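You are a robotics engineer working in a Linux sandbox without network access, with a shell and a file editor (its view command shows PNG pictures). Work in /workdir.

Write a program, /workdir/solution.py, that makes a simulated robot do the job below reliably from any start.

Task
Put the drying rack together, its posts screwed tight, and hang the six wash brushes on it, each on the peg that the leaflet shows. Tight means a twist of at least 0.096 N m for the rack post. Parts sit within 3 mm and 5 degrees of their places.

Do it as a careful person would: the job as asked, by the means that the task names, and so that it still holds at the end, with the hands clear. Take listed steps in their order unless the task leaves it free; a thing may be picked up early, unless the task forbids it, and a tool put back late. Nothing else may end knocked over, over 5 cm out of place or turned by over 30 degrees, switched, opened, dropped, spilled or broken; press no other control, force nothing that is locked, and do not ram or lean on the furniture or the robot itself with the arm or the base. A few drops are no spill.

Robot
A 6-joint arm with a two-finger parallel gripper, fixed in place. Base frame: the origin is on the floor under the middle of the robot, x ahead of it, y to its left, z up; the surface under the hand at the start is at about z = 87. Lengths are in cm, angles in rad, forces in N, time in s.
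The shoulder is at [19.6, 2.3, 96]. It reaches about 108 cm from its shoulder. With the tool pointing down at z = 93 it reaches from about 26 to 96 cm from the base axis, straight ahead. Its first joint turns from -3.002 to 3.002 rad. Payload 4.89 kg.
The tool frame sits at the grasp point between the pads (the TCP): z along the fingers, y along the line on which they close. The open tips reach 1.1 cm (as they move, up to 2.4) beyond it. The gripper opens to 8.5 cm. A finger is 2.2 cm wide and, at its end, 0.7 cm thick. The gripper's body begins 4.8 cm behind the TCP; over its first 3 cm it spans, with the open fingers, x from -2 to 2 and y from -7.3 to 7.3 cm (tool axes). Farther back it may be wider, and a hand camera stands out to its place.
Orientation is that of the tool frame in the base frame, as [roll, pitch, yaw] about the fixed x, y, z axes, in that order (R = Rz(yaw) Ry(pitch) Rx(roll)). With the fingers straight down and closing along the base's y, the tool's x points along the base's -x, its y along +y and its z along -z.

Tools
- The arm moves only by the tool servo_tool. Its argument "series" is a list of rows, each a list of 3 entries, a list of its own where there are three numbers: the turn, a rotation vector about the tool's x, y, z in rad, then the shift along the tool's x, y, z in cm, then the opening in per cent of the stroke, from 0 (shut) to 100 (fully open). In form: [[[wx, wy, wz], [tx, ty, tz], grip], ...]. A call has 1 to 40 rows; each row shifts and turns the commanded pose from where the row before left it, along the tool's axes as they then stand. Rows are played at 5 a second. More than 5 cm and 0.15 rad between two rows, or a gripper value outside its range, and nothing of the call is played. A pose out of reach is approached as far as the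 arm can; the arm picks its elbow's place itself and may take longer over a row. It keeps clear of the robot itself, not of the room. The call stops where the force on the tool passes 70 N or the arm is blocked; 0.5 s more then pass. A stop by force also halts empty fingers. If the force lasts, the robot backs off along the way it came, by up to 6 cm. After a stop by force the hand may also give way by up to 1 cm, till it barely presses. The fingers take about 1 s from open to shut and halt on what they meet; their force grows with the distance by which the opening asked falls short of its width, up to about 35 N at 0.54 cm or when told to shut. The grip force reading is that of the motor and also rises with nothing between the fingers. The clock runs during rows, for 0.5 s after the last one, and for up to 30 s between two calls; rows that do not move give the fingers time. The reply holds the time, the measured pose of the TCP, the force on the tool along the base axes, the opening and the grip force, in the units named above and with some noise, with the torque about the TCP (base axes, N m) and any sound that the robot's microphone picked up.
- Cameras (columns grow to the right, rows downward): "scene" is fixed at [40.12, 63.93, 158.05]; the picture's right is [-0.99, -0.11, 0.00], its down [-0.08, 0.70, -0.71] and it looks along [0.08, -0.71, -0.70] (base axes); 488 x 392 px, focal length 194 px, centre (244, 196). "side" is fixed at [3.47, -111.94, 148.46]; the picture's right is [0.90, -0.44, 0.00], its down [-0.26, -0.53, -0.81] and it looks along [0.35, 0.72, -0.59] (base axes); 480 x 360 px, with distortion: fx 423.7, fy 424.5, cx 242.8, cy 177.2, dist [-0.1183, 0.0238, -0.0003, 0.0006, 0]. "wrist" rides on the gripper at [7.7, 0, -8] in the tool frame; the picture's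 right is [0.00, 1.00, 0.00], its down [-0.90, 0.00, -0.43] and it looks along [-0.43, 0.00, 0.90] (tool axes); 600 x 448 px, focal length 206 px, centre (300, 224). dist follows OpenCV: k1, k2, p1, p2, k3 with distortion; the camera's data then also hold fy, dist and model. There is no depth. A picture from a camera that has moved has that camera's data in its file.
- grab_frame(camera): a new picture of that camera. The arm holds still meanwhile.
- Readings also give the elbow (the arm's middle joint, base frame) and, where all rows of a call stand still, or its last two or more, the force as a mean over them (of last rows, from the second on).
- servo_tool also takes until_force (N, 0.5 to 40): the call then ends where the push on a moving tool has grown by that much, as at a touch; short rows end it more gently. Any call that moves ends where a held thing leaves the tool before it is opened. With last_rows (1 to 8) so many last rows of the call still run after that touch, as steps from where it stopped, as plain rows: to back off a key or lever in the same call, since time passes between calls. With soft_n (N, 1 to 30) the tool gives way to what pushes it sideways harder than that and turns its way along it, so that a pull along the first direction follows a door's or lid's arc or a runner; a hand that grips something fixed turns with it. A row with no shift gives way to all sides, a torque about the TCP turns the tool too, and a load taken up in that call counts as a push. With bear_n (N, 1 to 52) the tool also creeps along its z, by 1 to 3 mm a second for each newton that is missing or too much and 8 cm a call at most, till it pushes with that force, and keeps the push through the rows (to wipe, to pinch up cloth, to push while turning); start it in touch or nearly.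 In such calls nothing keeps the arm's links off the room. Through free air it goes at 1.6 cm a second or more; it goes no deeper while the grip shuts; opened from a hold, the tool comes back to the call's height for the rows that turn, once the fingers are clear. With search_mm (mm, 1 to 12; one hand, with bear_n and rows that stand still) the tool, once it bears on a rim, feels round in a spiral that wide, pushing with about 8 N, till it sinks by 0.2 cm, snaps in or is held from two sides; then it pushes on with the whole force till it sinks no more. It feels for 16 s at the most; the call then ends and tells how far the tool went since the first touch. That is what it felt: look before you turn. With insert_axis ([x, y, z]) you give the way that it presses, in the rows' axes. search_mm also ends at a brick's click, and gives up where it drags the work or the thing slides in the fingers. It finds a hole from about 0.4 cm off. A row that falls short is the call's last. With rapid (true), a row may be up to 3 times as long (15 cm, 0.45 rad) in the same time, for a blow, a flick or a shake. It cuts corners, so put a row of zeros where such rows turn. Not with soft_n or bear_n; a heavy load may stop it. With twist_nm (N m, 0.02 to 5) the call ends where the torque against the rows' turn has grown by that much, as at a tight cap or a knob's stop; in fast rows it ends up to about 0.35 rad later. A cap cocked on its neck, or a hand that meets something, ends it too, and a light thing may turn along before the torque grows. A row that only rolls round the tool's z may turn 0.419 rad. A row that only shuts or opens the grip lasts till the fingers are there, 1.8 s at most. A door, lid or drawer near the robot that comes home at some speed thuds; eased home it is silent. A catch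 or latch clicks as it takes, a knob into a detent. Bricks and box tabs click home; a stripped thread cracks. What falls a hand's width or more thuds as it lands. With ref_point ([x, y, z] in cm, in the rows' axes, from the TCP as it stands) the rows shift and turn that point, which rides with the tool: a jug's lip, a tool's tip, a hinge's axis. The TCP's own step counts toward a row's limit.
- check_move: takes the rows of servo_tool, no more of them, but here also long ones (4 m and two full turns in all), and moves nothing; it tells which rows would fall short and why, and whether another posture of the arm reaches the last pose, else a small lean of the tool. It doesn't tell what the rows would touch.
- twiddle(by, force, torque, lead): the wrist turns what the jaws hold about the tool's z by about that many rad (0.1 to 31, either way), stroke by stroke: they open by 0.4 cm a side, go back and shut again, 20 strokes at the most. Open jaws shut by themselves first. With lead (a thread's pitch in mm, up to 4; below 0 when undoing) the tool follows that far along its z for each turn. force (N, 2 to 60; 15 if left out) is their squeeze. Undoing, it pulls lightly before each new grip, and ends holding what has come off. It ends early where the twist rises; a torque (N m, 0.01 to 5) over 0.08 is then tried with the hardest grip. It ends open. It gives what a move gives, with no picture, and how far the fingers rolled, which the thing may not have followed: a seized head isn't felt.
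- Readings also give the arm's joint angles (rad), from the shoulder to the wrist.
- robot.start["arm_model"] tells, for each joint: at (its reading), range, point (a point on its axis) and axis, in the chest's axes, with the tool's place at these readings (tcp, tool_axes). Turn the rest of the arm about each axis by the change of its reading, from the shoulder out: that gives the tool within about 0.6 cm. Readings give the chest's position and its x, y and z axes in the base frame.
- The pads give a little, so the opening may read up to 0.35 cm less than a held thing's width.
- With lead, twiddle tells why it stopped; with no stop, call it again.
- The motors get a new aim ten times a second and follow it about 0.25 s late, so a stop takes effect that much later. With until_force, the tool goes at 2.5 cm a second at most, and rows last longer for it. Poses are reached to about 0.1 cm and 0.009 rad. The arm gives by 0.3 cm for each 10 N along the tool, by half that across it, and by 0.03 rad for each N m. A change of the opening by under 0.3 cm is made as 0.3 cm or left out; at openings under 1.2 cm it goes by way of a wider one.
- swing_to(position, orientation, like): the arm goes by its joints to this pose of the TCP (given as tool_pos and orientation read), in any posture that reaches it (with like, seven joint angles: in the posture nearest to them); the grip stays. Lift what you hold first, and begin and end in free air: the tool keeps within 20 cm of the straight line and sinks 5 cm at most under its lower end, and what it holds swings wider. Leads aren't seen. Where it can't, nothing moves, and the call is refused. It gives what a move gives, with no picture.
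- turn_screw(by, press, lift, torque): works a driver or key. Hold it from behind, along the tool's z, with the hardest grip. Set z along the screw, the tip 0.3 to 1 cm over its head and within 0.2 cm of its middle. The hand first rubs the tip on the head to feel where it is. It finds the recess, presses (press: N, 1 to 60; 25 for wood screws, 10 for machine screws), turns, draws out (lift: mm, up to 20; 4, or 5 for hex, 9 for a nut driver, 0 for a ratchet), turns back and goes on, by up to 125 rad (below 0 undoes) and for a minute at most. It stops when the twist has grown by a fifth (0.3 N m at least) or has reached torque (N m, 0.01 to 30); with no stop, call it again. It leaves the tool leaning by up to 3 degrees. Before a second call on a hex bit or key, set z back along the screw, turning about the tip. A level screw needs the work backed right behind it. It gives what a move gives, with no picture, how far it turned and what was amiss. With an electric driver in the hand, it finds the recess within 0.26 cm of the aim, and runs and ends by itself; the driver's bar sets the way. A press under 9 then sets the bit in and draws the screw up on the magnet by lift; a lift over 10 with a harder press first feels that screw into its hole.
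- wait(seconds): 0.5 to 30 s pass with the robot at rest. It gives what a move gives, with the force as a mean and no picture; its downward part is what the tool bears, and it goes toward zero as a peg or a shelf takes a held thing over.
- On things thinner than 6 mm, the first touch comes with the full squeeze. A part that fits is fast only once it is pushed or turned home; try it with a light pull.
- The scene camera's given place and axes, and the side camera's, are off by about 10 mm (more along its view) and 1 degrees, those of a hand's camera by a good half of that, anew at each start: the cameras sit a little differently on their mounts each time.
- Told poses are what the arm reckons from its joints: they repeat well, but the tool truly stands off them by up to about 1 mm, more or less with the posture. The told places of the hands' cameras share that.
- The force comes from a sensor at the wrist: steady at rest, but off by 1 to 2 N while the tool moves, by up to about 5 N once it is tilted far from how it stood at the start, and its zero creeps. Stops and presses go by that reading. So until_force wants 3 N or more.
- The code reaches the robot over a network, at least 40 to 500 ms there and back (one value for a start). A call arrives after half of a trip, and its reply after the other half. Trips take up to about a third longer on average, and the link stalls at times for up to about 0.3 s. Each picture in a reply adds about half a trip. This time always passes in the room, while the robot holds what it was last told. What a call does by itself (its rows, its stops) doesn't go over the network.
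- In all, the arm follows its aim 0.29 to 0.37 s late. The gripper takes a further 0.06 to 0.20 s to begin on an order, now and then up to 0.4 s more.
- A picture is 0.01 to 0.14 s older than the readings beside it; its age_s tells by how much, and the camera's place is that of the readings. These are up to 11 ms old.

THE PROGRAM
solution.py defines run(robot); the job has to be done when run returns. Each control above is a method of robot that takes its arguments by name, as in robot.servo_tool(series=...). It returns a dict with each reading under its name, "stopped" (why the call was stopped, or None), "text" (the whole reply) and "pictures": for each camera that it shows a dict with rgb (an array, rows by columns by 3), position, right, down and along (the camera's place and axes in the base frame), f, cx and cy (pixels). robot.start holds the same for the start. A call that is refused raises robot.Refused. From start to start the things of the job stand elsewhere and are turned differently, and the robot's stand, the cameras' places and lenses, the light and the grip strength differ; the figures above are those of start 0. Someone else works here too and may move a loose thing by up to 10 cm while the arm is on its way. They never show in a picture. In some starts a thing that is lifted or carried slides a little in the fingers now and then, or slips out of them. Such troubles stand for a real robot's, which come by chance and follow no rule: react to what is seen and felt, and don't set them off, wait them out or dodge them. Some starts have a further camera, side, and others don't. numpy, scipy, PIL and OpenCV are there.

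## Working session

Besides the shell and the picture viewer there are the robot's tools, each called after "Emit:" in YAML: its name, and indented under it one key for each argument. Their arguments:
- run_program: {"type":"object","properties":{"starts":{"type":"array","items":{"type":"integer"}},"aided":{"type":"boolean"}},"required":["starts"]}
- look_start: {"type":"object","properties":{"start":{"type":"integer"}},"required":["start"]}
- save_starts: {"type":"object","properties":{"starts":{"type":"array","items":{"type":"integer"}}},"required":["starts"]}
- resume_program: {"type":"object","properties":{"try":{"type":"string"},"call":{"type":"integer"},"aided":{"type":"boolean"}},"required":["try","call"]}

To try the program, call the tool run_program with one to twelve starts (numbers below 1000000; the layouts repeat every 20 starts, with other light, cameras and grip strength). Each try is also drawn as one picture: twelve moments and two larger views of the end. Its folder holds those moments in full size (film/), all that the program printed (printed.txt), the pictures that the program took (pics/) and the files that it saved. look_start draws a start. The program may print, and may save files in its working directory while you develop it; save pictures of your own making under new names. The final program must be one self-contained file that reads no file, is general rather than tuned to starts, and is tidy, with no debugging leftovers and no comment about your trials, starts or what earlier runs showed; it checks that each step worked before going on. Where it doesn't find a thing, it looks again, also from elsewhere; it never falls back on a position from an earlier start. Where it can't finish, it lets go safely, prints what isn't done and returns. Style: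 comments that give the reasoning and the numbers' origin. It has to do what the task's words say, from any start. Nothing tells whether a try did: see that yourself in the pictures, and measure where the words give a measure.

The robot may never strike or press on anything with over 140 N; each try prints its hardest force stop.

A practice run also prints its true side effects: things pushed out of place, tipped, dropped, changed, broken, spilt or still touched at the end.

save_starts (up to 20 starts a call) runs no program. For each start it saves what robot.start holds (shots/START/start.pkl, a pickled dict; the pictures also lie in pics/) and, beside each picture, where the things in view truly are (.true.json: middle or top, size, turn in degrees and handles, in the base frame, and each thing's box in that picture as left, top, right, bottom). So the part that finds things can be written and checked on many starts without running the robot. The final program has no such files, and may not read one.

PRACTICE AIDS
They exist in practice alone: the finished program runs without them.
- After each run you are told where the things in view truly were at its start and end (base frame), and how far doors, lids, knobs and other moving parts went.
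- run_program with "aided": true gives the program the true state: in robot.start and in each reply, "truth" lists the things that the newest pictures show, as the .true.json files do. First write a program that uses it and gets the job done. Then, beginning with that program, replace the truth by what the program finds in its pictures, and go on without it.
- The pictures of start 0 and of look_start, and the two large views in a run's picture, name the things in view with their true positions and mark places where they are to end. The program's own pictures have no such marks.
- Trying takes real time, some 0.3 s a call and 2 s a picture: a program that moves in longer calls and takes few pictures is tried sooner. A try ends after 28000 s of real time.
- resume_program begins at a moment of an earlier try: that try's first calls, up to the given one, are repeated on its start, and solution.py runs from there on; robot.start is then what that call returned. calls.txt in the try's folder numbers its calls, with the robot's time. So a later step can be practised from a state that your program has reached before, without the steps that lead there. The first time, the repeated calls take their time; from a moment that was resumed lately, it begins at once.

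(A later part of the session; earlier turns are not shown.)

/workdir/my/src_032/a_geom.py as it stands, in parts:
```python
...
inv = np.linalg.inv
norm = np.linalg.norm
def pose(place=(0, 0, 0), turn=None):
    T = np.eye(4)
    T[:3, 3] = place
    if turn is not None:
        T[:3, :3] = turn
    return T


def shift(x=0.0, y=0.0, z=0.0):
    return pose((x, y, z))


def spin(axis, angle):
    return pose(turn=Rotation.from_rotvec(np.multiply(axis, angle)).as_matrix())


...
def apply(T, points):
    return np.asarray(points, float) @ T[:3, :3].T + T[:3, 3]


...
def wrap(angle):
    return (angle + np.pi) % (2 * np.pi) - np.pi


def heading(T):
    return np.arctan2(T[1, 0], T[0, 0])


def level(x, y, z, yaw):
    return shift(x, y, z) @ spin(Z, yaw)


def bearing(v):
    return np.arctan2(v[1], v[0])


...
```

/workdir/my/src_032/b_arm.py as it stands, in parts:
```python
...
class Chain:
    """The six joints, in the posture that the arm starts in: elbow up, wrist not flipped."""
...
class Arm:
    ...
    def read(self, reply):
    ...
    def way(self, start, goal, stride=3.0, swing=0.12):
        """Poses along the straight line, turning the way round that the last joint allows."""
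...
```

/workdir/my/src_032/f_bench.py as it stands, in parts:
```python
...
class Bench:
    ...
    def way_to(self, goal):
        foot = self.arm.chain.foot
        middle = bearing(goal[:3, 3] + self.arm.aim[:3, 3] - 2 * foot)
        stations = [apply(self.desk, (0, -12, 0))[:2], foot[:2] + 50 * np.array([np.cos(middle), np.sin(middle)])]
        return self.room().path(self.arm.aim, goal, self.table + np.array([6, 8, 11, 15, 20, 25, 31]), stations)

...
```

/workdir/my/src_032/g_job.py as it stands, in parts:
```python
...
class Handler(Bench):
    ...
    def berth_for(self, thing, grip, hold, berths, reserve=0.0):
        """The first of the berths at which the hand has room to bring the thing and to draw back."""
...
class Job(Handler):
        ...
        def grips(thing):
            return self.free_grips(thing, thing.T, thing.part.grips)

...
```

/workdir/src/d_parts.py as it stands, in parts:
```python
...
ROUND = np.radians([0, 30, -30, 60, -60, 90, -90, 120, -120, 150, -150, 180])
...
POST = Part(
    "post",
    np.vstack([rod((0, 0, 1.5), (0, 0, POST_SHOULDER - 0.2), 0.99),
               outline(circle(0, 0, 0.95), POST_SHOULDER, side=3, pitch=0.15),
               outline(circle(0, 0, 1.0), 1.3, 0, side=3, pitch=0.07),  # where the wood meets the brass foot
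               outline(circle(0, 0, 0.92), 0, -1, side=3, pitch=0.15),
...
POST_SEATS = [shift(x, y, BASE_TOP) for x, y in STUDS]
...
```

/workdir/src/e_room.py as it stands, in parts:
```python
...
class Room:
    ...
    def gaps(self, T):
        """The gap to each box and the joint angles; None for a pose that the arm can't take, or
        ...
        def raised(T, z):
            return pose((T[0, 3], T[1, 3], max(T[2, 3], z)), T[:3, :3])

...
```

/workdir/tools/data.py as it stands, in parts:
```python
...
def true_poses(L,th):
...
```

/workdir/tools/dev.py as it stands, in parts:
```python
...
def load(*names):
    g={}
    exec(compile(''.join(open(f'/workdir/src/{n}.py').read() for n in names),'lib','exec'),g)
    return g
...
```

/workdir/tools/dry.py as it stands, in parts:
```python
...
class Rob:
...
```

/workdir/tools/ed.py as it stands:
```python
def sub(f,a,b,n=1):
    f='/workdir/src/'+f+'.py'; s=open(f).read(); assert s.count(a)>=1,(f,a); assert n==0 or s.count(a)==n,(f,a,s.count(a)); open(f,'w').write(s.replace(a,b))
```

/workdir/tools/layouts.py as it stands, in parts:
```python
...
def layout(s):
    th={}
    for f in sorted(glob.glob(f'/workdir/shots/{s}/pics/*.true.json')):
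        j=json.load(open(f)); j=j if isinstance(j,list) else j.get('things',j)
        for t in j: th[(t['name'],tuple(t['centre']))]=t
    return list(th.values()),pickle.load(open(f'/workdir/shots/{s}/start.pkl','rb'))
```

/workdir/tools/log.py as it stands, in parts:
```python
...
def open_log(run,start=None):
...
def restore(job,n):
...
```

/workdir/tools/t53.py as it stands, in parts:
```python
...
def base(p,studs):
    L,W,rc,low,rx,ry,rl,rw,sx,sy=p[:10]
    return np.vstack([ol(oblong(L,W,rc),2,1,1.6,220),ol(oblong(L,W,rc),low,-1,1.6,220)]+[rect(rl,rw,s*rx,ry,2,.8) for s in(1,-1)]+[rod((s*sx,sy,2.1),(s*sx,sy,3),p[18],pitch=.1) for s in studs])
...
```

Emit:
resume_program:
  try: "032_start304"
  call: 74

```text
start 304: the program ran to its end; ended at 318 s after 59 calls; force stops 0; side effects: none; picture: runs/033_start304/film.png
truly, at the start (base frame, cm): drying rack base middle [47.4, -58.2, 88.6], turned -85.0 degrees; drip dish middle [37.1, -51.6, 87.8], turned -91.0 degrees; drip dish middle [36.5, -64.7, 87.8], turned -98.0 degrees; peg rail middle [26.8, -62.0, 87.8], turned -97.0 degrees; red wash brush middle [33.2, -29.7, 88.5], turned -80.0 degrees; yellow wash brush middle [31.3, -17.6, 88.5], turned -80.0 degrees; green wash brush middle [34.9, -37.7, 88.5], turned -80.0 degrees; blue wash brush middle [32.4, -21.5, 88.5], turned -80.0 degrees; white wash brush middle [34.6, -33.6, 88.5], turned -80.0 degrees; black wash brush middle [33.5, -25.5, 88.5], turned -80.0 degrees; rack post middle [50.1, -23.7, 97.6], turned -106.0 degrees; rack post middle [48.4, -29.9, 97.6], turned -106.0 degrees; brush rest middle [34.0, -27.5, 87.6], turned -80.0 degrees; lid middle [62.0, -24.0, 103.7], turned -180.0 degrees; post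 holder middle [49.3, -26.8, 88.1], turned -106.0 degrees
truly, at the end (base frame, cm): drying rack base middle [47.4, -58.2, 88.6], turned -85.0 degrees; drip dish middle [46.2, -64.2, 89.1], turned -86.0 degrees; drip dish middle [45.2, -52.6, 89.1], turned -85.0 degrees; peg rail middle [26.8, -62.0, 87.8], turned -97.0 degrees; red wash brush middle [33.2, -29.7, 88.5], turned -80.0 degrees; yellow wash brush middle [31.3, -17.6, 88.5], turned -80.0 degrees; green wash brush middle [34.9, -37.7, 88.5], turned -80.0 degrees; blue wash brush middle [32.4, -21.5, 88.5], turned -80.0 degrees; white wash brush middle [34.6, -33.6, 88.5], turned -80.0 degrees; black wash brush middle [33.5, -25.5, 88.5], turned -80.0 degrees; rack post middle [50.1, -23.7, 97.6], turned -106.0 degrees; rack post middle [48.4, -29.9, 97.6], turned -106.0 degrees; drying rack leaflet middle [66.4, -57.1, 100.3], turned -92.0 degrees; dropper middle [40.0, -78.0, 87.7], turned -160.0 degrees; brush rest middle [34.0, -27.5, 87.6], turned -80.0 degrees; lid middle [62.0, -24.0, 103.7], turned -180.0 degrees
truly, parts that move: art cupboard drawer slides from 0 (shut) to 445 (open) mm: 0 at the start, 0 to 0 on the way, 0 at the end
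                                                                                                                                                                                                                                                                                                                                                                                                                                                                                                                                                                                                                                                                                                                                                                                                                                                                                                                                                                                                                                                                                                                                                                                                                                                                                                                                                                                                                                                                                                                                                                                                                                                                           
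#31 right post: no clear way leads to [ 50. -66. 106.]
#31 right post: no clear way leads to [ 50. -66. 106.]
#31 right post: no clear way leads to [ 50. -66. 106.]
#31 right post: no clear way leads to [ 50. -66. 106.]
#31 right post: no clear way leads to [ 50. -66. 106.]
#31 right post: no clear way leads to [ 50. -66. 106.]
#31 right post: no clear way leads to [ 50. -66. 106.]
#31 right post: no clear way leads to [ 50. -66. 106.]
#52 right post: no clear way leads to [ 50. -66. 106.]
#52 right post: no clear way leads to [ 50. -66. 106.]
#52 right post: no clear way leads to [ 50. -66. 106.]
#52 right post: no clear way leads to [ 50. -66. 106.]
#52 right post: no clear way leads to [ 50. -66. 106.]
#52 right post: no clear way leads to [ 50. -66. 106.]
#52 right post: no clear way leads to [ 50. -66. 106.]
#52 right post: no clear way leads to [ 50. -66. 106.]
cpu 678
```

```bash
cd /workdir && grep -v "^      fit" runs/033_start304/printed.txt | cut -c1-170 | head -90
```

```text
== turn the base #0 cpu 1
== left dish #0 cpu 1
== right dish #0 cpu 1
    #1 servo t140 12  [39.99, -61.27, 111.71] F [-0.6, -0.4, -0.1] w 5.4  
    #2 view 0
    #3 servo t144 15  [41.33, -61.27, 111.74] F [-0.3, 0.1, -0.3] w 5.4  
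    #4 view 1
      spot dish cpu 3.2 [[ 38.7 -55.1  87. ] s0.86 l0.92 n378] [[ 38.7 -55.1  87. ] s0.86 l0.92 n378] [[ 39.1 -54.8  89.7] s0.53 l0.81 n442]
    #5 servo t151 15  [39.28, -54.8, 101.2] F [-0.7, -0.1, 0.1] w 5.4  
    #6 view 2
    #7 servo t155 15  [38.98, -55.65, 101.27] F [-0.5, -0.2, -0.6] w 5.4  
    #8 view 3
    #9 servo t159 2  [38.98, -55.65, 101.26] F [-0.5, -0.3, -0.5] w 1.59  
    #10 servo t161 5  [36.84, -55.09, 95.21] F [-0.2, -0.1, 0.0] w 1.59  
    #11 view 4
    #12 servo t162 3  [36.9, -55.15, 94.19] F [-0.4, -0.2, -0.2] w 1.59  
    #13 servo t165 10 {'until_force': 6.0} [36.87, -55.19, 90.2] F [-0.6, -0.1, 0.1] w 1.59  
    #14 servo t167 2  [36.87, -55.18, 90.2] F [-0.5, 0.0, -0.1] w 0.27  
    #15 servo t168 4  [36.88, -55.14, 92.19] F [-0.4, -0.1, -0.6] w 0.27  
    #16 servo t170 6  [39.83, -64.73, 93.53] F [-0.4, 0.2, -0.6] w 0.27  
    #17 view 5
    #18 servo t172 3  [44.33, -64.35, 93.1] F [-0.4, 0.1, -0.9] w 0.27  
    #19 view 6
    #20 servo t174 2  [44.31, -64.34, 93.11] F [-0.3, -0.1, -0.5] w 0.27  
      offset [-0.026  0.027  1.613]
      offset [-0.026  0.027  1.613]
      offset [-0.026  0.027  1.613]
    #21 servo t177 12 {'until_force': 9.0} [44.3, -64.36, 91.48] F [-0.2, 0.3, 0.3] w 0.27 stopped in row 12: the force on the tool changed by as much as was ask 
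      offset [-0.023 -0.001 -0.026]
    #22 servo t178 2  [44.3, -64.36, 91.48] F [-0.2, 0.3, -0.1] w 1.59  
    #23 servo t180 6  [44.27, -64.23, 96.52] F [-0.3, 0.3, -0.6] w 1.59  
    #24 view 7
== draw the base near #24 cpu 8
== right post #24 cpu 8
    #25 servo t182 2  [44.27, -64.23, 96.5] F [-0.1, 0.3, -0.6] w 3.6  
    #26 servo t189 28  [50.23, -23.74, 110.43] F [-0.1, -0.5, -0.3] w 3.6  
    #27 view 8
    #28 servo t190 3  [50.12, -23.8, 109.43] F [0.0, 0.0, -0.2] w 3.6  
    #29 servo t194 14 {'until_force': 6.0} [50.11, -23.82, 103.18] F [0.0, -0.3, 0.0] w 3.6  
    #30 servo t195 2  [50.11, -23.82, 103.19] F [0.1, 0.2, 0.1] w 2.01  
    #31 servo t197 6  [50.13, -23.83, 106.2] F [-0.2, 0.2, -1.0] w 2.01  
right post: no clear way leads to [ 50. -66. 106.]
right post: no clear way leads to [ 50. -66. 106.]
right post: no clear way leads to [ 50. -66. 106.]
right post: there is no room to lay the post down
right post: no clear way leads to [ 50. -66. 106.]
right post: no clear way leads to [ 50. -66. 106.]
right post: no clear way leads to [ 50. -66. 106.]
right post: there is no room to lay the post down
right post: no clear way leads to [ 50. -66. 106.]
right post: no clear way leads to [ 50. -66. 106.]
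== let go #31 cpu 229
    #32 servo t230 40 {'until_force': 4.0} [50.1, -23.85, 103.17] F [0.2, 0.4, 0.3] w 2.01 stopped in row 8: the force on the tool changed by as much as was aske 
    #33 servo t231 2  [50.1, -23.85, 103.17] F [0.2, 0.4, -0.5] w 3.57  
    #34 servo t234 9  [50.1, -23.79, 110.35] F [0.0, 0.1, -0.4] w 3.57  
== inspect #34 cpu 337
    #35 servo t240 29  [40.55, -61.68, 114.16] F [0.0, -0.7, 0.0] w 3.57  
    #36 view 9
    #37 servo t243 9  [40.38, -55.06, 114.39] F [-0.2, -0.2, 0.1] w 3.57  
    #38 view 10
== turn the base #38 cpu 338
== left dish #38 cpu 338
== right dish #38 cpu 338
== draw the base near #38 cpu 338
== right post #38 cpu 338
    #39 servo t247 13  [44.78, -21.3, 111.18] F [0.0, -0.6, -0.5] w 3.57  
    #40 view 11
    #41 servo t251 15  [45.93, -20.52, 111.34] F [-0.3, 0.2, -0.3] w 3.57  
    #42 view 12
    #43 servo t255 16  [44.92, -23.02, 110.23] F [-0.5, -0.2, -0.3] w 3.57  
    #44 view 13
    #45 servo t260 17  [47.36, -19.62, 110.41] F [-0.4, 0.4, -0.2] w 3.57  
    #46 view 14
    #47 servo t264 11  [50.02, -23.82, 110.39] F [-0.1, 0.4, -0.4] w 3.57  
    #48 view 15
    #49 servo t266 3  [50.02, -23.83, 109.38] F [-0.2, 0.3, -0.2] w 3.57  
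    #50 servo t269 14 {'until_force': 6.0} [50.05, -23.85, 103.16] F [0.3, 0.1, -0.5] w 3.57  
    #51 servo t271 2  [50.05, -23.85, 103.17] F [0.1, 0.2, -0.2] w 1.95  
    #52 servo t273 6  [50.03, -23.79, 106.13] F [-0.3, 0.3, -1.7] w 1.95  
right post: no clear way leads to [ 50. -66. 106.]
right post: no clear way leads to [ 50. -66. 106.]
right post: no clear way leads to [ 50. -66. 106.]
right post: there is no room to lay the post down
right post: no clear way leads to [ 50. -66. 106.]
right post: no clear way leads to [ 50. -66. 106.]
right post: no clear way leads to [ 50. -66. 106.]
right post: there is no room to lay the post down
right post: no clear way leads to [ 50. -66. 106.]
right post: no clear way leads to [ 50. -66. 106.]
== let go #52 cpu 566
```

```bash
cd /workdir && cat src/z_res.py | cut -c1-300; cat > tools/t67.py <<'E'
from log import *
import time
job=open_log('033_start304')
n=[i for i,g in enumerate(job.G) if g['call']==27 or g['call']==26][0]
v=restore(job,n)
post=job.posts[1]
print(apply(inv(job.desk),post.middle), apply(inv(job.desk),job.posts[0].middle))
T=pose((50.11,-23.82,103.19),v.hand[:3,:3])
job.held=post; job.hold=inv(post.T)@T; job.arm.width=2.01
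job.arm.T=job.arm.aim=raised(T,3)
room=job.room()
np.set_printoptions(precision=2,suppress=True,linewidth=200)
for z in (0,1,2,4,6,8,12): print(z,room.gaps(raised(job.arm.T,z)))
print(job.fixtures)
for turn in ROUND:
    seat=POST_SEATS[1]@spin(Z,turn-np.pi/2)
    goal=job.base.T@shift(z=2.2)@seat@job.hold
    g,q=room.gaps(goal)
    t=time.time()
    print(round(turn,2),None if g is None else g.min(),q, job.berth_for(post,POST.grips[0],job.hold,[[job.base.T@shift(z=2.2)@seat,job.base.T@seat]]), job.way_to(goal) is not None, time.time()-t)
E
cd tools && python3 t67.py
```

```text
def _un(v):
    return np.array(v['a']) if isinstance(v, dict) else [_un(x) for x in v] if isinstance(v, list) else v
_S = {k: _un(v) for k, v in {'told': {'a': [[0.001694, -0.902802, -0.430053, 7.717138], [0.999998, 0.002103, -0.000475, 0.090147], [0.001333, -0.430052, 0.902803, -7.958458], [0.0, 0.0, 0.0, 1.0]]}, 'mount': {'a': [[0.009311, -0.904229, -0.426946, 7.764147], [0.999928, 0.011624, -0.00281, -0.280889]
def _restore(job):
    job.lens = Lens(_S['told']); job.lens.mount = _S['mount']; job.lens.doubt_px = _S['doubt_px']
    job.desk = _S['desk']; job.fixtures = [tuple(b) for b in _S['fixtures']]
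    for t, (T, lost, seat) in zip(job.things, _S['first']):
        if t in job.brushes: job.settle(t, T)
    for t, (T, lost, seat) in zip(job.things, _S['state']):
        t.T, t.lost, t.seat = T, lost, seat; t.tight = t in job.posts and seat is not None
[-34.158   5.628  10.6  ] [-28.135   3.409  10.6  ]
0 (array([ 4.2 , 11.97,  6.49,  3.17, 21.12, 25.55, 40.69,  2.87,  2.76,  3.  ,  1.9 , 22.45, 33.9 , 32.19, 34.98, 38.29, 41.68, 45.14, 48.65, 52.2 ,  9.58, 18.45, 12.22, 19.48, 13.61, 19.9 , 10.28,
       17.78, 10.98, 17.68,  9.49, 16.48, 13.02,  9.2 ]), array([-0.76, -0.  ,  1.78,  1.78,  1.57,  1.86]))
1 (array([ 5.2 , 11.97,  6.71,  3.36, 21.25, 25.61, 40.72,  3.21,  3.15,  4.  ,  2.9 , 22.53, 33.95, 32.29, 35.09, 38.39, 41.77, 45.22, 48.72, 52.27,  9.87, 18.6 , 12.45, 19.62, 13.82, 20.04, 10.55,
       17.94, 11.24, 17.84,  9.78, 16.65, 13.02,  9.24]), array([-0.76, -0.01,  1.76,  1.75,  1.57,  1.86]))
2 (array([ 6.2 , 11.97,  6.98,  3.49, 21.42, 25.7 , 40.79,  3.4 ,  3.6 ,  5.  ,  3.9 , 22.65, 34.03, 32.41, 35.22, 38.51, 41.88, 45.33, 48.82, 52.36, 10.25, 18.8 , 12.75, 19.81, 14.09, 20.23, 10.9 ,
       18.15, 11.57, 18.05, 10.17, 16.88, 13.03,  9.28]), array([-0.76, -0.01,  1.74,  1.73,  1.57,  1.86]))
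4 (array([ 8.2 , 11.97,  7.63,  3.97, 21.9 , 26.01, 40.98,  4.29,  4.07,  7.  ,  5.9 , 23.02, 34.27, 32.76, 35.57, 38.83, 42.18, 45.6 , 49.07, 52.6 , 11.24, 19.36, 13.56, 20.34, 14.83, 20.75, 11.84,
       18.73, 12.46, 18.63, 11.16, 17.5 , 13.04,  9.34]), array([-0.76, -0.02,  1.69,  1.68,  1.57,  1.86]))
6 (array([10.2 , 11.97,  8.4 ,  3.97, 22.55, 26.47, 41.27,  4.29,  4.87,  9.  ,  7.9 , 23.55, 34.63, 33.22, 36.03, 39.25, 42.57, 45.96, 49.41, 52.91, 12.47, 20.1 , 14.6 , 21.05, 15.78, 21.44, 13.02,
       19.49, 13.58, 19.4 , 12.41, 18.32, 13.05,  9.26]), array([-0.76, -0.02,  1.64,  1.63,  1.57,  1.86]))
8 (array([12.2 , 11.97,  9.27,  3.97, 23.35, 27.07, 41.66,  4.29,  4.87, 11.  ,  9.9 , 24.24, 35.1 , 33.79, 36.59, 39.77, 43.04, 46.4 , 49.82, 53.29, 13.89, 21.01, 15.83, 21.92, 16.92, 22.3 , 14.38,
       20.43, 14.89, 20.34, 13.83, 19.31, 13.06,  9.04]), array([-0.76, -0.02,  1.59,  1.57,  1.57,  1.86]))
12 (array([16.2 , 11.97, 11.18,  3.97, 25.35, 28.65, 42.7 ,  4.29,  4.87, 15.  , 13.9 , 26.02, 36.36, 35.25, 38.01, 41.07, 44.25, 47.52, 50.87, 54.27, 17.07, 23.24, 18.68, 24.06, 19.62, 24.41, 17.47,
       22.71, 17.9 , 22.63, 17.02, 21.71, 13.04,  8.63]), array([-0.76, -0.02,  1.49,  1.47,  1.57,  1.86]))
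[(array([[  0.08,   1.  ,   0.  ,  51.34],
       [ -1.  ,   0.08,   0.  , -57.91],
       [  0.  ,   0.  ,   1.  ,  62.  ],
       [  0.  ,   0.  ,   0.  ,   1.  ]]), array([200.,  36.,  25.])), (array([[  0.08,   1.  ,   0.  ,  91.21],
       [ -1.  ,   0.08,   0.  , -54.62],
       [  0.  ,   0.  ,   1.  , 137.  ],
       [  0.  ,   0.  ,   0.  ,   1.  ]]), array([200.,  16.,  50.])), (array([[  0.08,   0.6 ,  -0.8 ,  72.09],
       [ -1.  ,   0.05,  -0.07, -56.2 ],
       [  0.  ,   0.8 ,   0.6 ,  95.36],
       [  0.  ,   0.  ,   0.  ,   1.  ]]), array([27., 18., 10.])), (array([[  0.08,   1.  ,   0.  ,  64.43],
       [ -1.  ,   0.08,   0.  , -18.2 ],
       [  0.  ,   0.  ,   1.  ,  96.1 ],
       [  0.  ,   0.  ,   0.  ,   1.  ]]), array([16.5 ,  9.69,  9.1 ]))]
0.0 1.0000000000000084 [-1.15  0.75  0.73  1.48  1.58 -1.75] 0 False 0.4857649803161621
0.52 1.0000000000000084 [-1.15  0.75  0.73  1.48  1.57 -2.28] 0 False 0.5897161960601807
-0.52 1.0000000000000084 [-1.15  0.75  0.73  1.48  1.58 -1.23] 0 False 0.5164074897766113
1.05 1.0000000000000084 [-1.15  0.75  0.73  1.48  1.57 -2.8 ] 0 False 0.718684196472168
-1.05 1.0000000000000084 [-1.15  0.75  0.74  1.49  1.58 -0.7 ] 0 False 0.36339592933654785
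1.57 1.0000000000000084 [-1.15  0.75  0.73  1.48  1.57  2.96] 0 False 0.4859805107116699
-1.57 1.0000000000000084 [-1.15  0.75  0.74  1.49  1.57 -0.18] 0 False 0.33916425704956055
2.09 1.0000000000000084 [-1.15  0.75  0.73  1.48  1.57  2.44] 0 False 0.34492993354797363
-2.09 1.0000000000000084 [-1.15  0.75  0.74  1.49  1.57  0.34] 0 False 0.32782602310180664
2.62 0.9999999999999942 [-1.15  0.75  0.73  1.49  1.56  1.91] 0 False 0.2914266586303711
-2.62 1.0000000000000084 [-1.15  0.75  0.74  1.49  1.57  0.87] 0 False 0.30208897590637207
3.14 1.0000000000000084 [-1.15  0.75  0.73  1.49  1.57  1.39] 0 False 0.2419893741607666
```

```bash
cd /workdir && cat >> tools/t67.py <<'E'
goal=job.base.T@shift(z=2.2)@POST_SEATS[1]@spin(Z,-2.62-np.pi/2)@job.hold
print(room.gaps(goal))
for z in (0,6,12,20,25,31):
    a=pose(np.r_[job.arm.T[:2,3],max(87+z,job.arm.T[2,3])],job.arm.T[:3,:3]); b=pose(np.r_[goal[:2,3],max(87+z,goal[2,3])],goal[:3,:3])
    out=[room.gaps(T) for T in job.arm.way(a,b,stride=3)]
    print(z,[(round(g.min(),1),int(g.argmin())) if g is not None else None for g,q in out])
E
cd tools && python3 t67.py | tail -9; grep -n -A12 "== right post" ../runs/024_start304/printed.txt | cut -c1-150
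```

```text
3.14 1.0000000000000084 [-1.15  0.75  0.73  1.49  1.57  1.39] 0 False 0.25615477561950684
(array([ 4.2 , 18.5 ,  4.35, 22.13,  2.2 , 13.69,  1.  , 26.69, 26.68, 31.07, 34.11,  7.14,  1.45, 20.1 , 24.69, 23.41, 22.69, 22.58, 23.06, 24.13, 34.3 , 33.11, 34.8 , 33.27, 28.49, 30.24, 34.68,
       33.12, 32.54, 33.57, 34.93, 33.27, 19.65, 23.23]), array([-1.15,  0.75,  0.74,  1.49,  1.57,  0.87]))
0 [(np.float64(0.6), 7), (np.float64(-0.5), 7), (np.float64(-0.4), 8), (np.float64(2.0), 8), (np.float64(2.9), 2), (np.float64(3.0), 2), (np.float64(2.2), 4), (np.float64(1.7), 5), (np.float64(1.0), 5), (np.float64(2.2), 11), (np.float64(2.0), 11), (np.float64(1.7), 12), (np.float64(1.6), 12), (np.float64(1.0), 6)]
6 [(np.float64(0.6), 7), (np.float64(-0.5), 7), (np.float64(-0.4), 8), (np.float64(2.0), 8), (np.float64(2.9), 2), (np.float64(3.0), 2), (np.float64(2.2), 4), (np.float64(1.7), 5), (np.float64(1.0), 5), (np.float64(2.2), 11), (np.float64(2.0), 11), (np.float64(1.7), 12), (np.float64(1.6), 12), (np.float64(1.0), 6)]
12 [(np.float64(0.6), 7), (np.float64(-0.5), 7), (np.float64(-0.4), 8), (np.float64(2.0), 8), (np.float64(2.9), 2), (np.float64(3.0), 2), (np.float64(2.2), 4), (np.float64(1.7), 5), (np.float64(1.0), 5), (np.float64(2.2), 11), (np.float64(2.0), 11), (np.float64(1.7), 12), (np.float64(1.6), 12), (np.float64(1.0), 6)]
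20 [(np.float64(0.6), 7), (np.float64(-0.4), 7), (np.float64(-0.3), 8), (np.float64(2.3), 8), (np.float64(3.4), 2), (np.float64(3.5), 2), (np.float64(3.0), 4), (np.float64(2.3), 5), (np.float64(1.8), 5), (np.float64(2.7), 11), (np.float64(2.5), 11), (np.float64(2.4), 12), (np.float64(2.3), 12), (np.float64(1.8), 6)]
25 [(np.float64(1.3), 7), (np.float64(-0.1), 7), (np.float64(1.0), 7), (np.float64(3.9), 7), (np.float64(5.6), 3), (np.float64(6.5), 2), (np.float64(6.7), 2), (np.float64(6.9), 2), (np.float64(6.8), 5), (np.float64(7.1), 5), (np.float64(7.2), 11), (np.float64(7.1), 12), (np.float64(7.0), 6), (np.float64(6.8), 6)]
31 [(np.float64(1.3), 7), (np.float64(-0.1), 7), (np.float64(1.0), 7), (np.float64(4.0), 7), (np.float64(5.6), 3), (np.float64(7.3), 3), (np.float64(9.6), 3), (np.float64(10.5), 2), (np.float64(10.6), 2), (np.float64(10.8), 2), (np.float64(11.0), 2), (np.float64(11.1), 2), (np.float64(11.3), 2), None]
139:== right post #63 cpu 34
140-    #64 servo t133 2  [46.2, -64.24, 96.37] F [-0.3, -0.1, -0.5] w 3.6  
141-    #65 servo t138 24  [48.53, -29.99, 110.38] F [-0.1, 0.0, -0.3] w 3.6  
142-    #66 view 21
143-      fit post v[21] s0.78 l0.48 n264 step [-0.134 -0.021 -0.     0.    -0.     0.   ] mid [ 48.306 -29.94   97.598]
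144-    #67 servo t140 3  [48.38, -29.94, 109.39] F [-0.2, 0.2, -0.3] w 3.6  
145-    #68 servo t143 14 {'until_force': 6.0} [48.39, -29.99, 103.13] F [0.0, 0.0, -0.2] w 3.6  
146-    #69 servo t145 2  [48.38, -29.99, 103.14] F [0.0, -0.1, -0.1] w 2.01  
147-    #70 servo t147 6  [48.38, -29.98, 106.13] F [-0.1, -0.3, -1.1] w 2.01  
148-    #71 servo t154 30  [50.34, -65.69, 105.98] F [-0.2, 0.0, -0.6] w 2.01  
149-    #72 view 22
150-      fit post v[22] s0.62 l0.86 n194 step [ 0.087  0.015  0.014  0.     0.006 -0.   ] mid [ 50.268 -65.731 100.452]
151-      fit post v[22] s0.66 l0.85 n186 step [0.137 0.058 0.266 0.002 0.005 0.   ] mid [ 50.23  -65.765 100.704]
```

```bash
cd /workdir && cd tools && python3 - <<'E'
from ed import sub
sub('f_bench','''        stations = [apply(self.desk, (0, -12, 0))[:2], foot[:2] + 50 * np.array([np.cos(middle), np.sin(middle)])]
''','''        # Stations: before the base, at an easy reach, and before either end of the way.
        stations = [apply(self.desk, (0, -12, 0))[:2], foot[:2] + 50 * np.array([np.cos(middle), np.sin(middle)]),
                    *(T[:2, 3] - 12 * self.desk[:2, 1] for T in (self.arm.aim, goal))]
''')
E
python3 t67.py | tail -21 | head -12 | cut -c1-120; cat dry.py; cat mkresume.py
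```

```text
       [  0.  ,   0.  ,   0.  ,   1.  ]]), array([16.5 ,  9.69,  9.1 ]))]
0.0 1.0000000000000084 [-1.15  0.75  0.73  1.48  1.58 -1.75] 0 True 0.34970545768737793
0.52 1.0000000000000084 [-1.15  0.75  0.73  1.48  1.57 -2.28] 0 True 0.36424756050109863
-0.52 1.0000000000000084 [-1.15  0.75  0.73  1.48  1.58 -1.23] 0 True 0.3001084327697754
1.05 1.0000000000000084 [-1.15  0.75  0.73  1.48  1.57 -2.8 ] 0 True 0.39385199546813965
-1.05 1.0000000000000084 [-1.15  0.75  0.74  1.49  1.58 -0.7 ] 0 True 0.29932403564453125
1.57 1.0000000000000084 [-1.15  0.75  0.73  1.48  1.57  2.96] 0 False 0.7522313594818115
-1.57 1.0000000000000084 [-1.15  0.75  0.74  1.49  1.57 -0.18] 0 True 0.2553420066833496
2.09 1.0000000000000084 [-1.15  0.75  0.73  1.48  1.57  2.44] 0 True 0.2522094249725342
-2.09 1.0000000000000084 [-1.15  0.75  0.74  1.49  1.57  0.34] 0 True 0.22215533256530762
2.62 0.9999999999999942 [-1.15  0.75  0.73  1.49  1.56  1.91] 0 True 0.20856690406799316
-2.62 1.0000000000000084 [-1.15  0.75  0.74  1.49  1.57  0.87] 0 True 0.2126789093017578
import os; os.environ['OMP_NUM_THREADS']=os.environ['OPENBLAS_NUM_THREADS']='1'
from dev import *
import time,io,contextlib
from layouts import layout
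from data import true_poses
L=load('a_geom','b_arm','c_vision','c_search','d_parts','e_room','f_bench','g_job'); globals().update(L)
class Refused(Exception): pass
class Rob:
    Refused=Refused
    def __init__(s,start):
        s.start=start; s.T=pose(start['tool_pos'],Rotation.from_euler('xyz',start['orientation']).as_matrix()); s.w=8.5; s.minw=0; s.rows=0; s.calls=0; s.poses=[]; s.chain=Chain(start); s.bad=[]
    def rep(s,**k):
        s.calls+=1
        k['joint angles']=s.chain.joints(s.T); return dict(tool_pos=s.T[:3,3].tolist(),orientation=Rotation.from_matrix(s.T[:3,:3]).as_euler('xyz').tolist(),contact_force=[0,0,0],grip_width=s.w,**k)
    def servo_tool(s,series,**k):
        for w,t,g in series:
            assert norm(w)<=.15 and norm(t)<=5,(w,t)
            s.T=s.T@nudge(np.r_[t,w]); s.w=max(g*.085,s.minw); s.rows+=1; s.poses.append((s.T,s.w,s.job.step))
            q=s.chain.joints(s.T)
            if q is None or q[2]<.2 or s.chain.spare(q)<.01: s.bad.append(s.job.step)
        return s.rep()
    def twiddle(s,**k): return s.rep(stopped='torque asked')
class V:
    wood=np.zeros(3)
    def __init__(s,hand,lens): s.camera=hand@lens.mount; s.hand=hand
class Dry(Job):
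    step=''
    def snap(s):
        if s.lens is None: s.lens=Lens(inv(s.arm.T)@told_camera(s.robot.start['pictures']['wrist']))
        if s.held: s.held.T=s.arm.T@inv(s.hold)
        s.nviews+=1
        return V(s.arm.T.copy(),s.lens)
    def measure(s,thing,T,views,doubt,pivot=None): return Fit(T,.8 if views else 0,300)
    def spot(s,thing,views,*a):
        Ts=[T for T in s.true.get(thing.part.name.split()[0],[]) if s.plausible(thing,T)]
        return [Fit(T,.8,300) for T in Ts]
    def find_desk(s):
        T=s.true['base'][0]; s.snap(); f=s.arm.chain.foot; sw=PAST_MAST-s.arm.reply['joint angles'][0]
        if sw>0: s.arm.go(pose(f)@spin(Z,sw)@pose(-f)@s.arm.T)
        assert s.sweep(bearing(T[:3,3]-s.arm.chain.foot))
        s.set_desk(T if T[:3,1]@(T[:3,3]-s.true['rail'][0][:3,3])>0 else T@spin(Z,np.pi)); s.settle(s.base,T); n=s.nviews
        s.calibrate_camera(); s.notes.append('cal%d'%(s.nviews-n))
    def sight_base(s,*a): return Fit(s.base.T,.8,300)
    def sight_again(s,views,d): return [(v,Fit(s.base.T,.8,300)) for v in views]
    def touch_base(s):
        old=s.arm.feel; s.arm.feel=lambda goal,*a,**k: old(raised(goal,.8),*a,**k) or True
        try: return Job.touch_base(s)
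        finally: del s.arm.feel
    def take(s,thing,berths,grips=None):
        Job.take(s,thing,berths,grips); k=(grips or thing.part.grips).index(s.grip)
        if k: s.notes.append('%s:g%d'%(thing.part.name[:4],k))
    def lower(s,seat,enough):
        s.arm.go(raised(s.arm.aim,-s.offset(s.base,seat)[2]+(.45 if s.held in s.posts else 0)))
    def let_go(s):
        th=s.held; Job.let_go(s)
        if th.T[2,3]<s.table+.5 and th in s.brushes: th.T[2,3]=s.table+BRUSH_HALF
    def leave_base(s):
        T=s.base.T; Job.leave_base(s); s.notes.append('base->%s %.2f'%((inv(s.desk)@s.base.T)[:2,3].round(1),heading(inv(s.desk)@s.base.T)))
    def look(s,target,*a,**k):
        v=Job.look(s,target,*a,**k)
        if not v and s.step!='find the desk': s.notes.append('NOVIEW '+s.step)
        return v
    def attempt(s,name,*a):
        s.step=name; return Job.attempt(s,name,*a)
L['calibrate']=lambda lens,T,sightings,h=0:(T,len(sightings))
old_fingers=Arm.fingers
def fingers(s,width):
    f=sys._getframe(1); g=f.f_locals.get('grip')
    s.robot.minw=g.width if f.f_code.co_name=='shut_hand' and width==g.shut else 0
    return old_fingers(s,width)
Arm.fingers=fingers
def make(n):
    th,start=layout(n); r=Rob(start); job=r.job=Dry(r); job.true=true_poses(L,th); job.notes=[]; job.nviews=0; job.th=th
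    return job
def one(n):
    job=make(n); r=job.robot; t=time.process_time(); out=io.StringIO()
    with contextlib.redirect_stdout(out): job.work()
    others=[]
    for x in job.th:
        c,sz=np.array(x['centre']),np.array(x.get('size',[0,0,0]))
        if x['name']=='lid': others.append((x['name'],block((c[0]-4.4,c[1]-4.4,87),(c[0]+4.4,c[1]+4.4,105))))
        if x['name']=='dropper': others.append(('dropper',block(-sz/2,sz/2,level(*c,np.radians(x.get('yaw',0))))))
    worst=[]
    for name,b in others:
        g=[]
        for T,w,step in r.poses:
            room=Room(job.arm,[b],width=w); q=r.chain.joints(T)
            if q is not None: g.append((room.distances(np.vstack([np.c_[apply(T,room.hand[:,:3]),room.hand[:,3]],r.chain.spheres(T,q)]))[0],step))
        if min(g)[0]<2: worst.append('%s %.1f %s'%(name,*min(g)))
    lines=out.getvalue().strip().split('\n'); from collections import Counter
    return '%d rows %d cpu %.0f short %.1f %s bad %s near %s\n   %s'%(n,r.rows,time.process_time()-t,job.shortfall(job.base.T),' '.join(job.notes),set(r.bad) or '',worst or '','; '.join('%s x%d'%(a,b) for a,b in Counter(l for l in lines if 'is built' not in l).items()))
if __name__=='__main__':
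    from multiprocessing import Pool
    ns=[int(a) for a in sys.argv[1:]] or range(20)
    with Pool(2) as p:
        for o in p.imap(one,ns): print(o.rstrip()[:900],flush=True)
"""mkresume.py RUN CALL body.py : writes src/z_res.py, which restores the job's state as of that call"""
import sys,glob,pickle,base64
run=glob.glob('/workdir/runs/%s*'%sys.argv[1])[0]; call=int(sys.argv[2])
G=pickle.load(open(run+'/log.pkl','rb'))
after=[g for g in G if g['call']>call]; g=after[0] if after else G[-1]
first=[h for h in G if all(s[0] is not None for s in h['state'])][0]
keep={k:g[k] for k in ('told','mount','doubt_px','desk','fixtures','state')}; keep['first']=first['state']
keep={k:pickle.loads(pickle.dumps(v)) for k,v in keep.items()}
def plain(v):
    import numpy as np
    if isinstance(v,np.ndarray): return {'a':v.round(6).tolist()}
    if isinstance(v,(list,tuple)): return [plain(x) for x in v]
    if isinstance(v,np.bool_): return bool(v)
    return v
open('/workdir/src/z_res.py','w').write('''

def _un(v):
    return np.array(v['a']) if isinstance(v, dict) else [_un(x) for x in v] if isinstance(v, list) else v
_S = {k: _un(v) for k, v in %r.items()}
def _restore(job):
    job.lens = Lens(_S['told']); job.lens.mount = _S['mount']; job.lens.doubt_px = _S['doubt_px']
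    job.desk = _S['desk']; job.fixtures = [tuple(b) for b in _S['fixtures']]
    for t, (T, lost, seat) in zip(job.things, _S['first']):
        if t in job.brushes: job.settle(t, T)
    for t, (T, lost, seat) in zip(job.things, _S['state']):
        t.T, t.lost, t.seat = T, lost, seat; t.tight = t in job.posts and seat is not None
'''%{k:plain(v) for k,v in keep.items()})
```

```bash
cd /workdir/tools && cat layouts.py; grep -n "def true_poses" -A28 data.py; python3 - <<'E'
from dev import *
from layouts import layout
from data import true_poses
L=load('a_geom','b_arm','c_vision','c_search','d_parts','e_room','f_bench','g_job'); globals().update(L)
for n in range(20):
    th,start=layout(n); tp=true_poses(L,th); T=tp['base'][0]
    if T[:3,1]@(T[:3,3]-tp['rail'][0][:3,3])<0: T=T@spin(Z,np.pi)
    foot=Chain(start).foot
    d=T[:3,3]-foot
    print(n,foot.round(1),'r %.1f bearing %.2f rel yaw %.2f'%(norm(d[:2]),bearing(d),wrap(heading(T)+np.pi/2-bearing(d))),'tool',np.round(start['tool_pos'],0), 'foot in desk',apply(inv(T),foot).round(0))
E
```

```text
import json,glob,pickle,numpy as np
def layout(s):
    th={}
    for f in sorted(glob.glob(f'/workdir/shots/{s}/pics/*.true.json')):
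        j=json.load(open(f)); j=j if isinstance(j,list) else j.get('things',j)
        for t in j: th[(t['name'],tuple(t['centre']))]=t
    return list(th.values()),pickle.load(open(f'/workdir/shots/{s}/start.pkl','rb'))
14:def true_poses(L,th):
15-    level,shift=L['level'],L['shift']; out={}
16-    for t in th:
17-        n=t['name']; c=t['centre']; y=np.radians(t.get('yaw',0))
18-        def add(k,T): out.setdefault(k,[]).append(T)
19-        if n=='drying rack base': add('base',level(*c[:2],87,y))
20-        if n=='drip dish': add('dish',level(*c[:2],87,y))
21-        if n=='peg rail': add('rail',level(*c[:2],87,y)@shift(0,1.55,0))
22-        if n=='post holder': add('holder',level(*c[:2],87,y))
23-        if n=='brush rest': add('rest',level(*c[:2],87,y))
24-        if n=='rack post': add('post',level(*c[:2],88.2,0))
25-        if 'wash' in n: k=n.split()[0]; add(k,level(*c[:2],88.55,y+np.pi/2)@shift(SZ[k][1]/2-.94))
26-    return out
0 [ 6.  0. 96.] r 73.9 bearing -0.99 rel yaw 1.01 tool [ 26. -35. 121.] foot in desk [-63. -39.   9.]
1 [ 6.  0. 96.] r 66.3 bearing -0.97 rel yaw 0.99 tool [ 48. -23. 112.] foot in desk [-55. -37.   9.]
2 [ 6.  0. 96.] r 82.7 bearing -0.94 rel yaw 0.84 tool [ 32. -30. 118.] foot in desk [-61. -55.   9.]
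3 [ 6. -0. 96.] r 81.4 bearing -1.04 rel yaw 0.88 tool [ 30. -38. 120.] foot in desk [-63. -52.   9.]
4 [ 6.  0. 96.] r 71.4 bearing -0.95 rel yaw 1.04 tool [ 41. -38. 119.] foot in desk [-62. -36.   9.]
5 [ 6.  0. 96.] r 74.4 bearing -1.04 rel yaw 0.87 tool [  6. -47. 114.] foot in desk [-57. -48.   9.]
6 [ 6.  0. 96.] r 76.5 bearing -0.87 rel yaw 0.83 tool [ 51. -24. 118.] foot in desk [-57. -52.   9.]
7 [ 6. -0. 96.] r 80.0 bearing -1.00 rel yaw 0.98 tool [ 45. -20. 113.] foot in desk [-67. -44.   9.]
8 [ 6.  0. 96.] r 69.3 bearing -0.89 rel yaw 0.87 tool [ 59. -15. 112.] foot in desk [-53. -45.   9.]
9 [ 6.  0. 96.] r 69.7 bearing -1.14 rel yaw 0.37 tool [ 43. -26. 114.] foot in desk [-25. -65.   9.]
10 [ 6.  0. 96.] r 78.3 bearing -0.39 rel yaw 0.35 tool [ 46. -18. 112.] foot in desk [-27. -73.   9.]
11 [ 6.  0. 96.] r 76.8 bearing -0.32 rel yaw 0.45 tool [ 54. -16. 112.] foot in desk [-33. -69.   9.]
12 [ 6.  0. 96.] r 75.5 bearing -1.13 rel yaw 0.31 tool [ 33. -45. 119.] foot in desk [-23. -72.   9.]
13 [ 6.  0. 96.] r 66.1 bearing -0.89 rel yaw 0.87 tool [ -1. -52. 115.] foot in desk [-51. -43.   9.]
14 [ 6.  0. 96.] r 77.3 bearing -1.00 rel yaw 1.09 tool [ -5. -56. 122.] foot in desk [-69. -36.   9.]
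15 [ 6. -0. 96.] r 73.9 bearing -1.04 rel yaw 1.27 tool [ -9. -77. 114.] foot in desk [-71. -22.   9.]
16 [ 6.  0. 96.] r 87.5 bearing -0.92 rel yaw 1.06 tool [ 29. -48. 114.] foot in desk [-76. -42.   9.]
17 [ 6. -0. 96.] r 71.0 bearing -1.27 rel yaw 0.33 tool [ 49. -26. 119.] foot in desk [-23. -67.   9.]
18 [ 6.  0. 96.] r 72.3 bearing -0.94 rel yaw 1.00 tool [ 23. -48. 121.] foot in desk [-61. -39.   9.]
19 [ 6.  0. 96.] r 73.3 bearing -0.93 rel yaw 0.94 tool [ 29. -41. 114.] foot in desk [-59. -43.   9.]
```

```bash
cd /workdir/tools && python3 - <<'E'
s=open('dry.py').read()
s=s.replace('''def make(n):
    th,start=layout(n); r=Rob(start)''','''def desk_of(th):
    tp=true_poses(L,th); T=tp['base'][0]
    return T if T[:3,1]@(T[:3,3]-tp['rail'][0][:3,3])>0 else T@spin(Z,np.pi)
def mixed(n):
    if n<1000: return layout(n)
    rng=np.random.default_rng(n); i,j=rng.integers(20,size=2); th,_=layout(i); tj,start=layout(j)
    M=desk_of(tj)@level(*rng.uniform(-2,2,2),0,rng.uniform(-.08,.08))@inv(desk_of(th)); out=[]
    for t in th:
        t=dict(t); t['centre']=apply(M,t['centre']).tolist(); t['yaw']=t.get('yaw',0)+np.degrees(heading(M)); out.append(t)
    start['ij']=(int(i),int(j))
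    return out,start
def make(n):
    th,start=mixed(n); r=Rob(start)''')
s=s.replace("return '%d rows","return str(r.start.get('ij',''))+'%d rows")
open('dry.py','w').write(s)
E
(python3 dry.py > ../my/dry_a.txt 2>&1; python3 dry.py $(seq 1000 1059) > ../my/dry_b.txt 2>&1) ; cat ../my/dry_a.txt | cut -c1-260
```

```text
0 rows 1159 cpu 5 short -1.7 cal8 post:g1 rail:g1 bad  near
1 rows 1224 cpu 8 short -9.4 cal8 dish:g1 post:g2 gree:g21 bad  near
2 rows 1313 cpu 11 short -0.8 cal8 base->[-3. -8.] 0.00 gree:g21 bad  near
3 rows 1247 cpu 10 short -0.7 cal8 dish:g1 base->[-5.  -3.5] -0.00 post:g1 rail:g1 red :g21 gree:g21 whit:g21 blac:g21 bad  near
4 rows 1233 cpu 6 short -4.2 cal8 post:g1 bad  near
5 rows 1402 cpu 9 short -1.9 cal8 base->[ 0.  -0.5] 0.00 post:g1 gree:g21 whit:g21 bad  near
6 rows 1176 cpu 5 short 0.4 cal8 bad  near
7 rows 1433 cpu 12 short -0.6 cal8 dish:g1 base->[-3.  -4.5] -0.00 post:g1 gree:g2 gree:g4 bad  near 
   green brush: the green brush has to be taken another way x1
8 rows 1255 cpu 6 short -6.7 cal8 post:g2 rail:g1 bad  near
9 rows 1203 cpu 5 short -8.5 cal8 post:g1 yell:g21 blue:g21 blac:g21 bad  near
10 rows 1224 cpu 5 short 0.1 cal8 post:g1 yell:g21 blue:g21 bad  near
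11 rows 1350 cpu 11 short -1.4 cal8 base->[ 0.  -0.5] 0.00 post:g1 yell:g21 bad  near
12 rows 1213 cpu 6 short -3.0 cal8 post:g5 red :g1 yell:g21 bad  near ['lid 1.7 red brush']
13 rows 1257 cpu 6 short -9.9 cal8 post:g1 bad  near
14 rows 1266 cpu 9 short -0.7 cal8 base->[-2.  -1.5] 0.00 post:g1 red :g21 yell:g21 blue:g21 blac:g21 bad  near
15 rows 1202 cpu 5 short -1.5 cal8 dish:g1 rail:g1 bad  near
16 rows 1586 cpu 18 short -0.8 cal8 base->[-2.  -2.5] -0.10 dish:g24 dish:g16 base->[ -9.  -10.5] 0.00 post:g1 rail:g16 yell:g18 gree:g18 blue:g18 bad  near
17 rows 1199 cpu 6 short -7.5 cal8 yell:g21 blac:g7 bad  near ['lid 0.9 black brush']
18 rows 1206 cpu 6 short -3.4 cal8 dish:g8 post:g1 rail:g1 bad  near
19 rows 1471 cpu 11 short -2.7 cal8 base->[-0.  -0.5] 0.00 post:g1 bad  near
```

```bash
cd /workdir && cat my/dry_b.txt | sed 's/ bad  near$//; s/cal8 //' | cut -c1-330
```

```text
(4, 10)1000 rows 1233 cpu 6 short -0.2 red :g1 yell:g21 blue:g21 blac:g6
(18, 12)1001 rows 1173 cpu 5 short -4.5 dish:g8 red :g21 yell:g21 blue:g21 blac:g21
(12, 7)1002 rows 1277 cpu 10 short -0.7 base->[-4. -3.] 0.00
(5, 3)1003 rows 1404 cpu 10 short -1.3 base->[-6. -2.] -0.00 post:g1 gree:g21 whit:g21
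(14, 0)1004 rows 1206 cpu 6 short -3.8 post:g1 red :g21 yell:g21 blue:g21 blac:g21
(8, 1)1005 rows 1200 cpu 6 short -8.3 dish:g1 post:g2 rail:g1
(10, 6)1006 rows 1156 cpu 5 short 0.1 cal8
(1, 1)1007 rows 1240 cpu 9 short -8.1 dish:g1 post:g2 gree:g21
(7, 3)1008 rows 1366 cpu 12 short -0.7 dish:g1 base->[-3. -8.] 0.00 post:g1 gree:g18
(14, 1)1009 rows 1207 cpu 6 short -11.0 post:g1 red :g21 yell:g21 blue:g21 blac:g21
(13, 1)1010 rows 1220 cpu 6 short -8.2 dish:g1 post:g1
(5, 5)1011 rows 1403 cpu 10 short -2.6 base->[ 0.  -0.5] -0.00 post:g1 gree:g21 whit:g21
(14, 6)1012 rows 1257 cpu 9 short -0.6 base->[-1. -1.] 0.00 post:g1 red :g21 yell:g21 blue:g21 blac:g21
(2, 15)1013 rows 1125 cpu 5 short -2.9 dish:g1 dish:g1 post:g1 rail:g1
(11, 8)1014 rows 1354 cpu 10 short -5.5 base->[ 0.  -0.5] -0.00 post:g1
(11, 7)1015 rows 1381 cpu 10 short -0.7 base->[-5.  -2.5] 0.00 dish:g24 post:g1 gree:g21
(12, 4)1016 rows 1156 cpu 6 short -4.6 dish:g1
(19, 18)1017 rows 1472 cpu 11 short -1.6 base->[ 0.  -0.5] 0.00 post:g1
(17, 11)1018 rows 1240 cpu 10 short -0.9 base->[-1. -1.] 0.00
multiprocessing.pool.RemoteTraceback: 
"""
Traceback (most recent call last):
  File "/workdir/tools/dry.py", line 88, in one
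    with contextlib.redirect_stdout(out): job.work()
                                          ~~~~~~~~^^
  File "lib", line 1936, in work
  File "lib", line 1927, in assemble
  File "/workdir/tools/dry.py", line 64, in attempt
    s.step=name; return Job.attempt(s,name,*a)
                        ~~~~~~~~~~~^^^^^^^^^^^
  File "lib", line 1913, in attempt
  File "lib", line 1811, in put_dish
  File "lib", line 1578, in bring
  File "/workdir/tools/dry.py", line 50, in take
    Job.take(s,thing,berths,grips); k=(grips or thing.part.grips).index(s.grip)
                                      ~~~~~~~~~~~~~~~~~~~~~~~~~~~~~~~~~^^^^^^^^
ValueError: <Grip object at 0x7f8be055bd50> is not in list
"""

The above exception was the direct cause of the following exception:

Traceback (most recent call last):
  File "/workdir/tools/dry.py", line 107, in <module>
    for o in p.imap(one,ns): print(o.rstrip()[:900],flush=True)
             ~~~~~~^^^^^^^^
ValueError: <Grip object at 0x7f8be055bd50> is not in list
```

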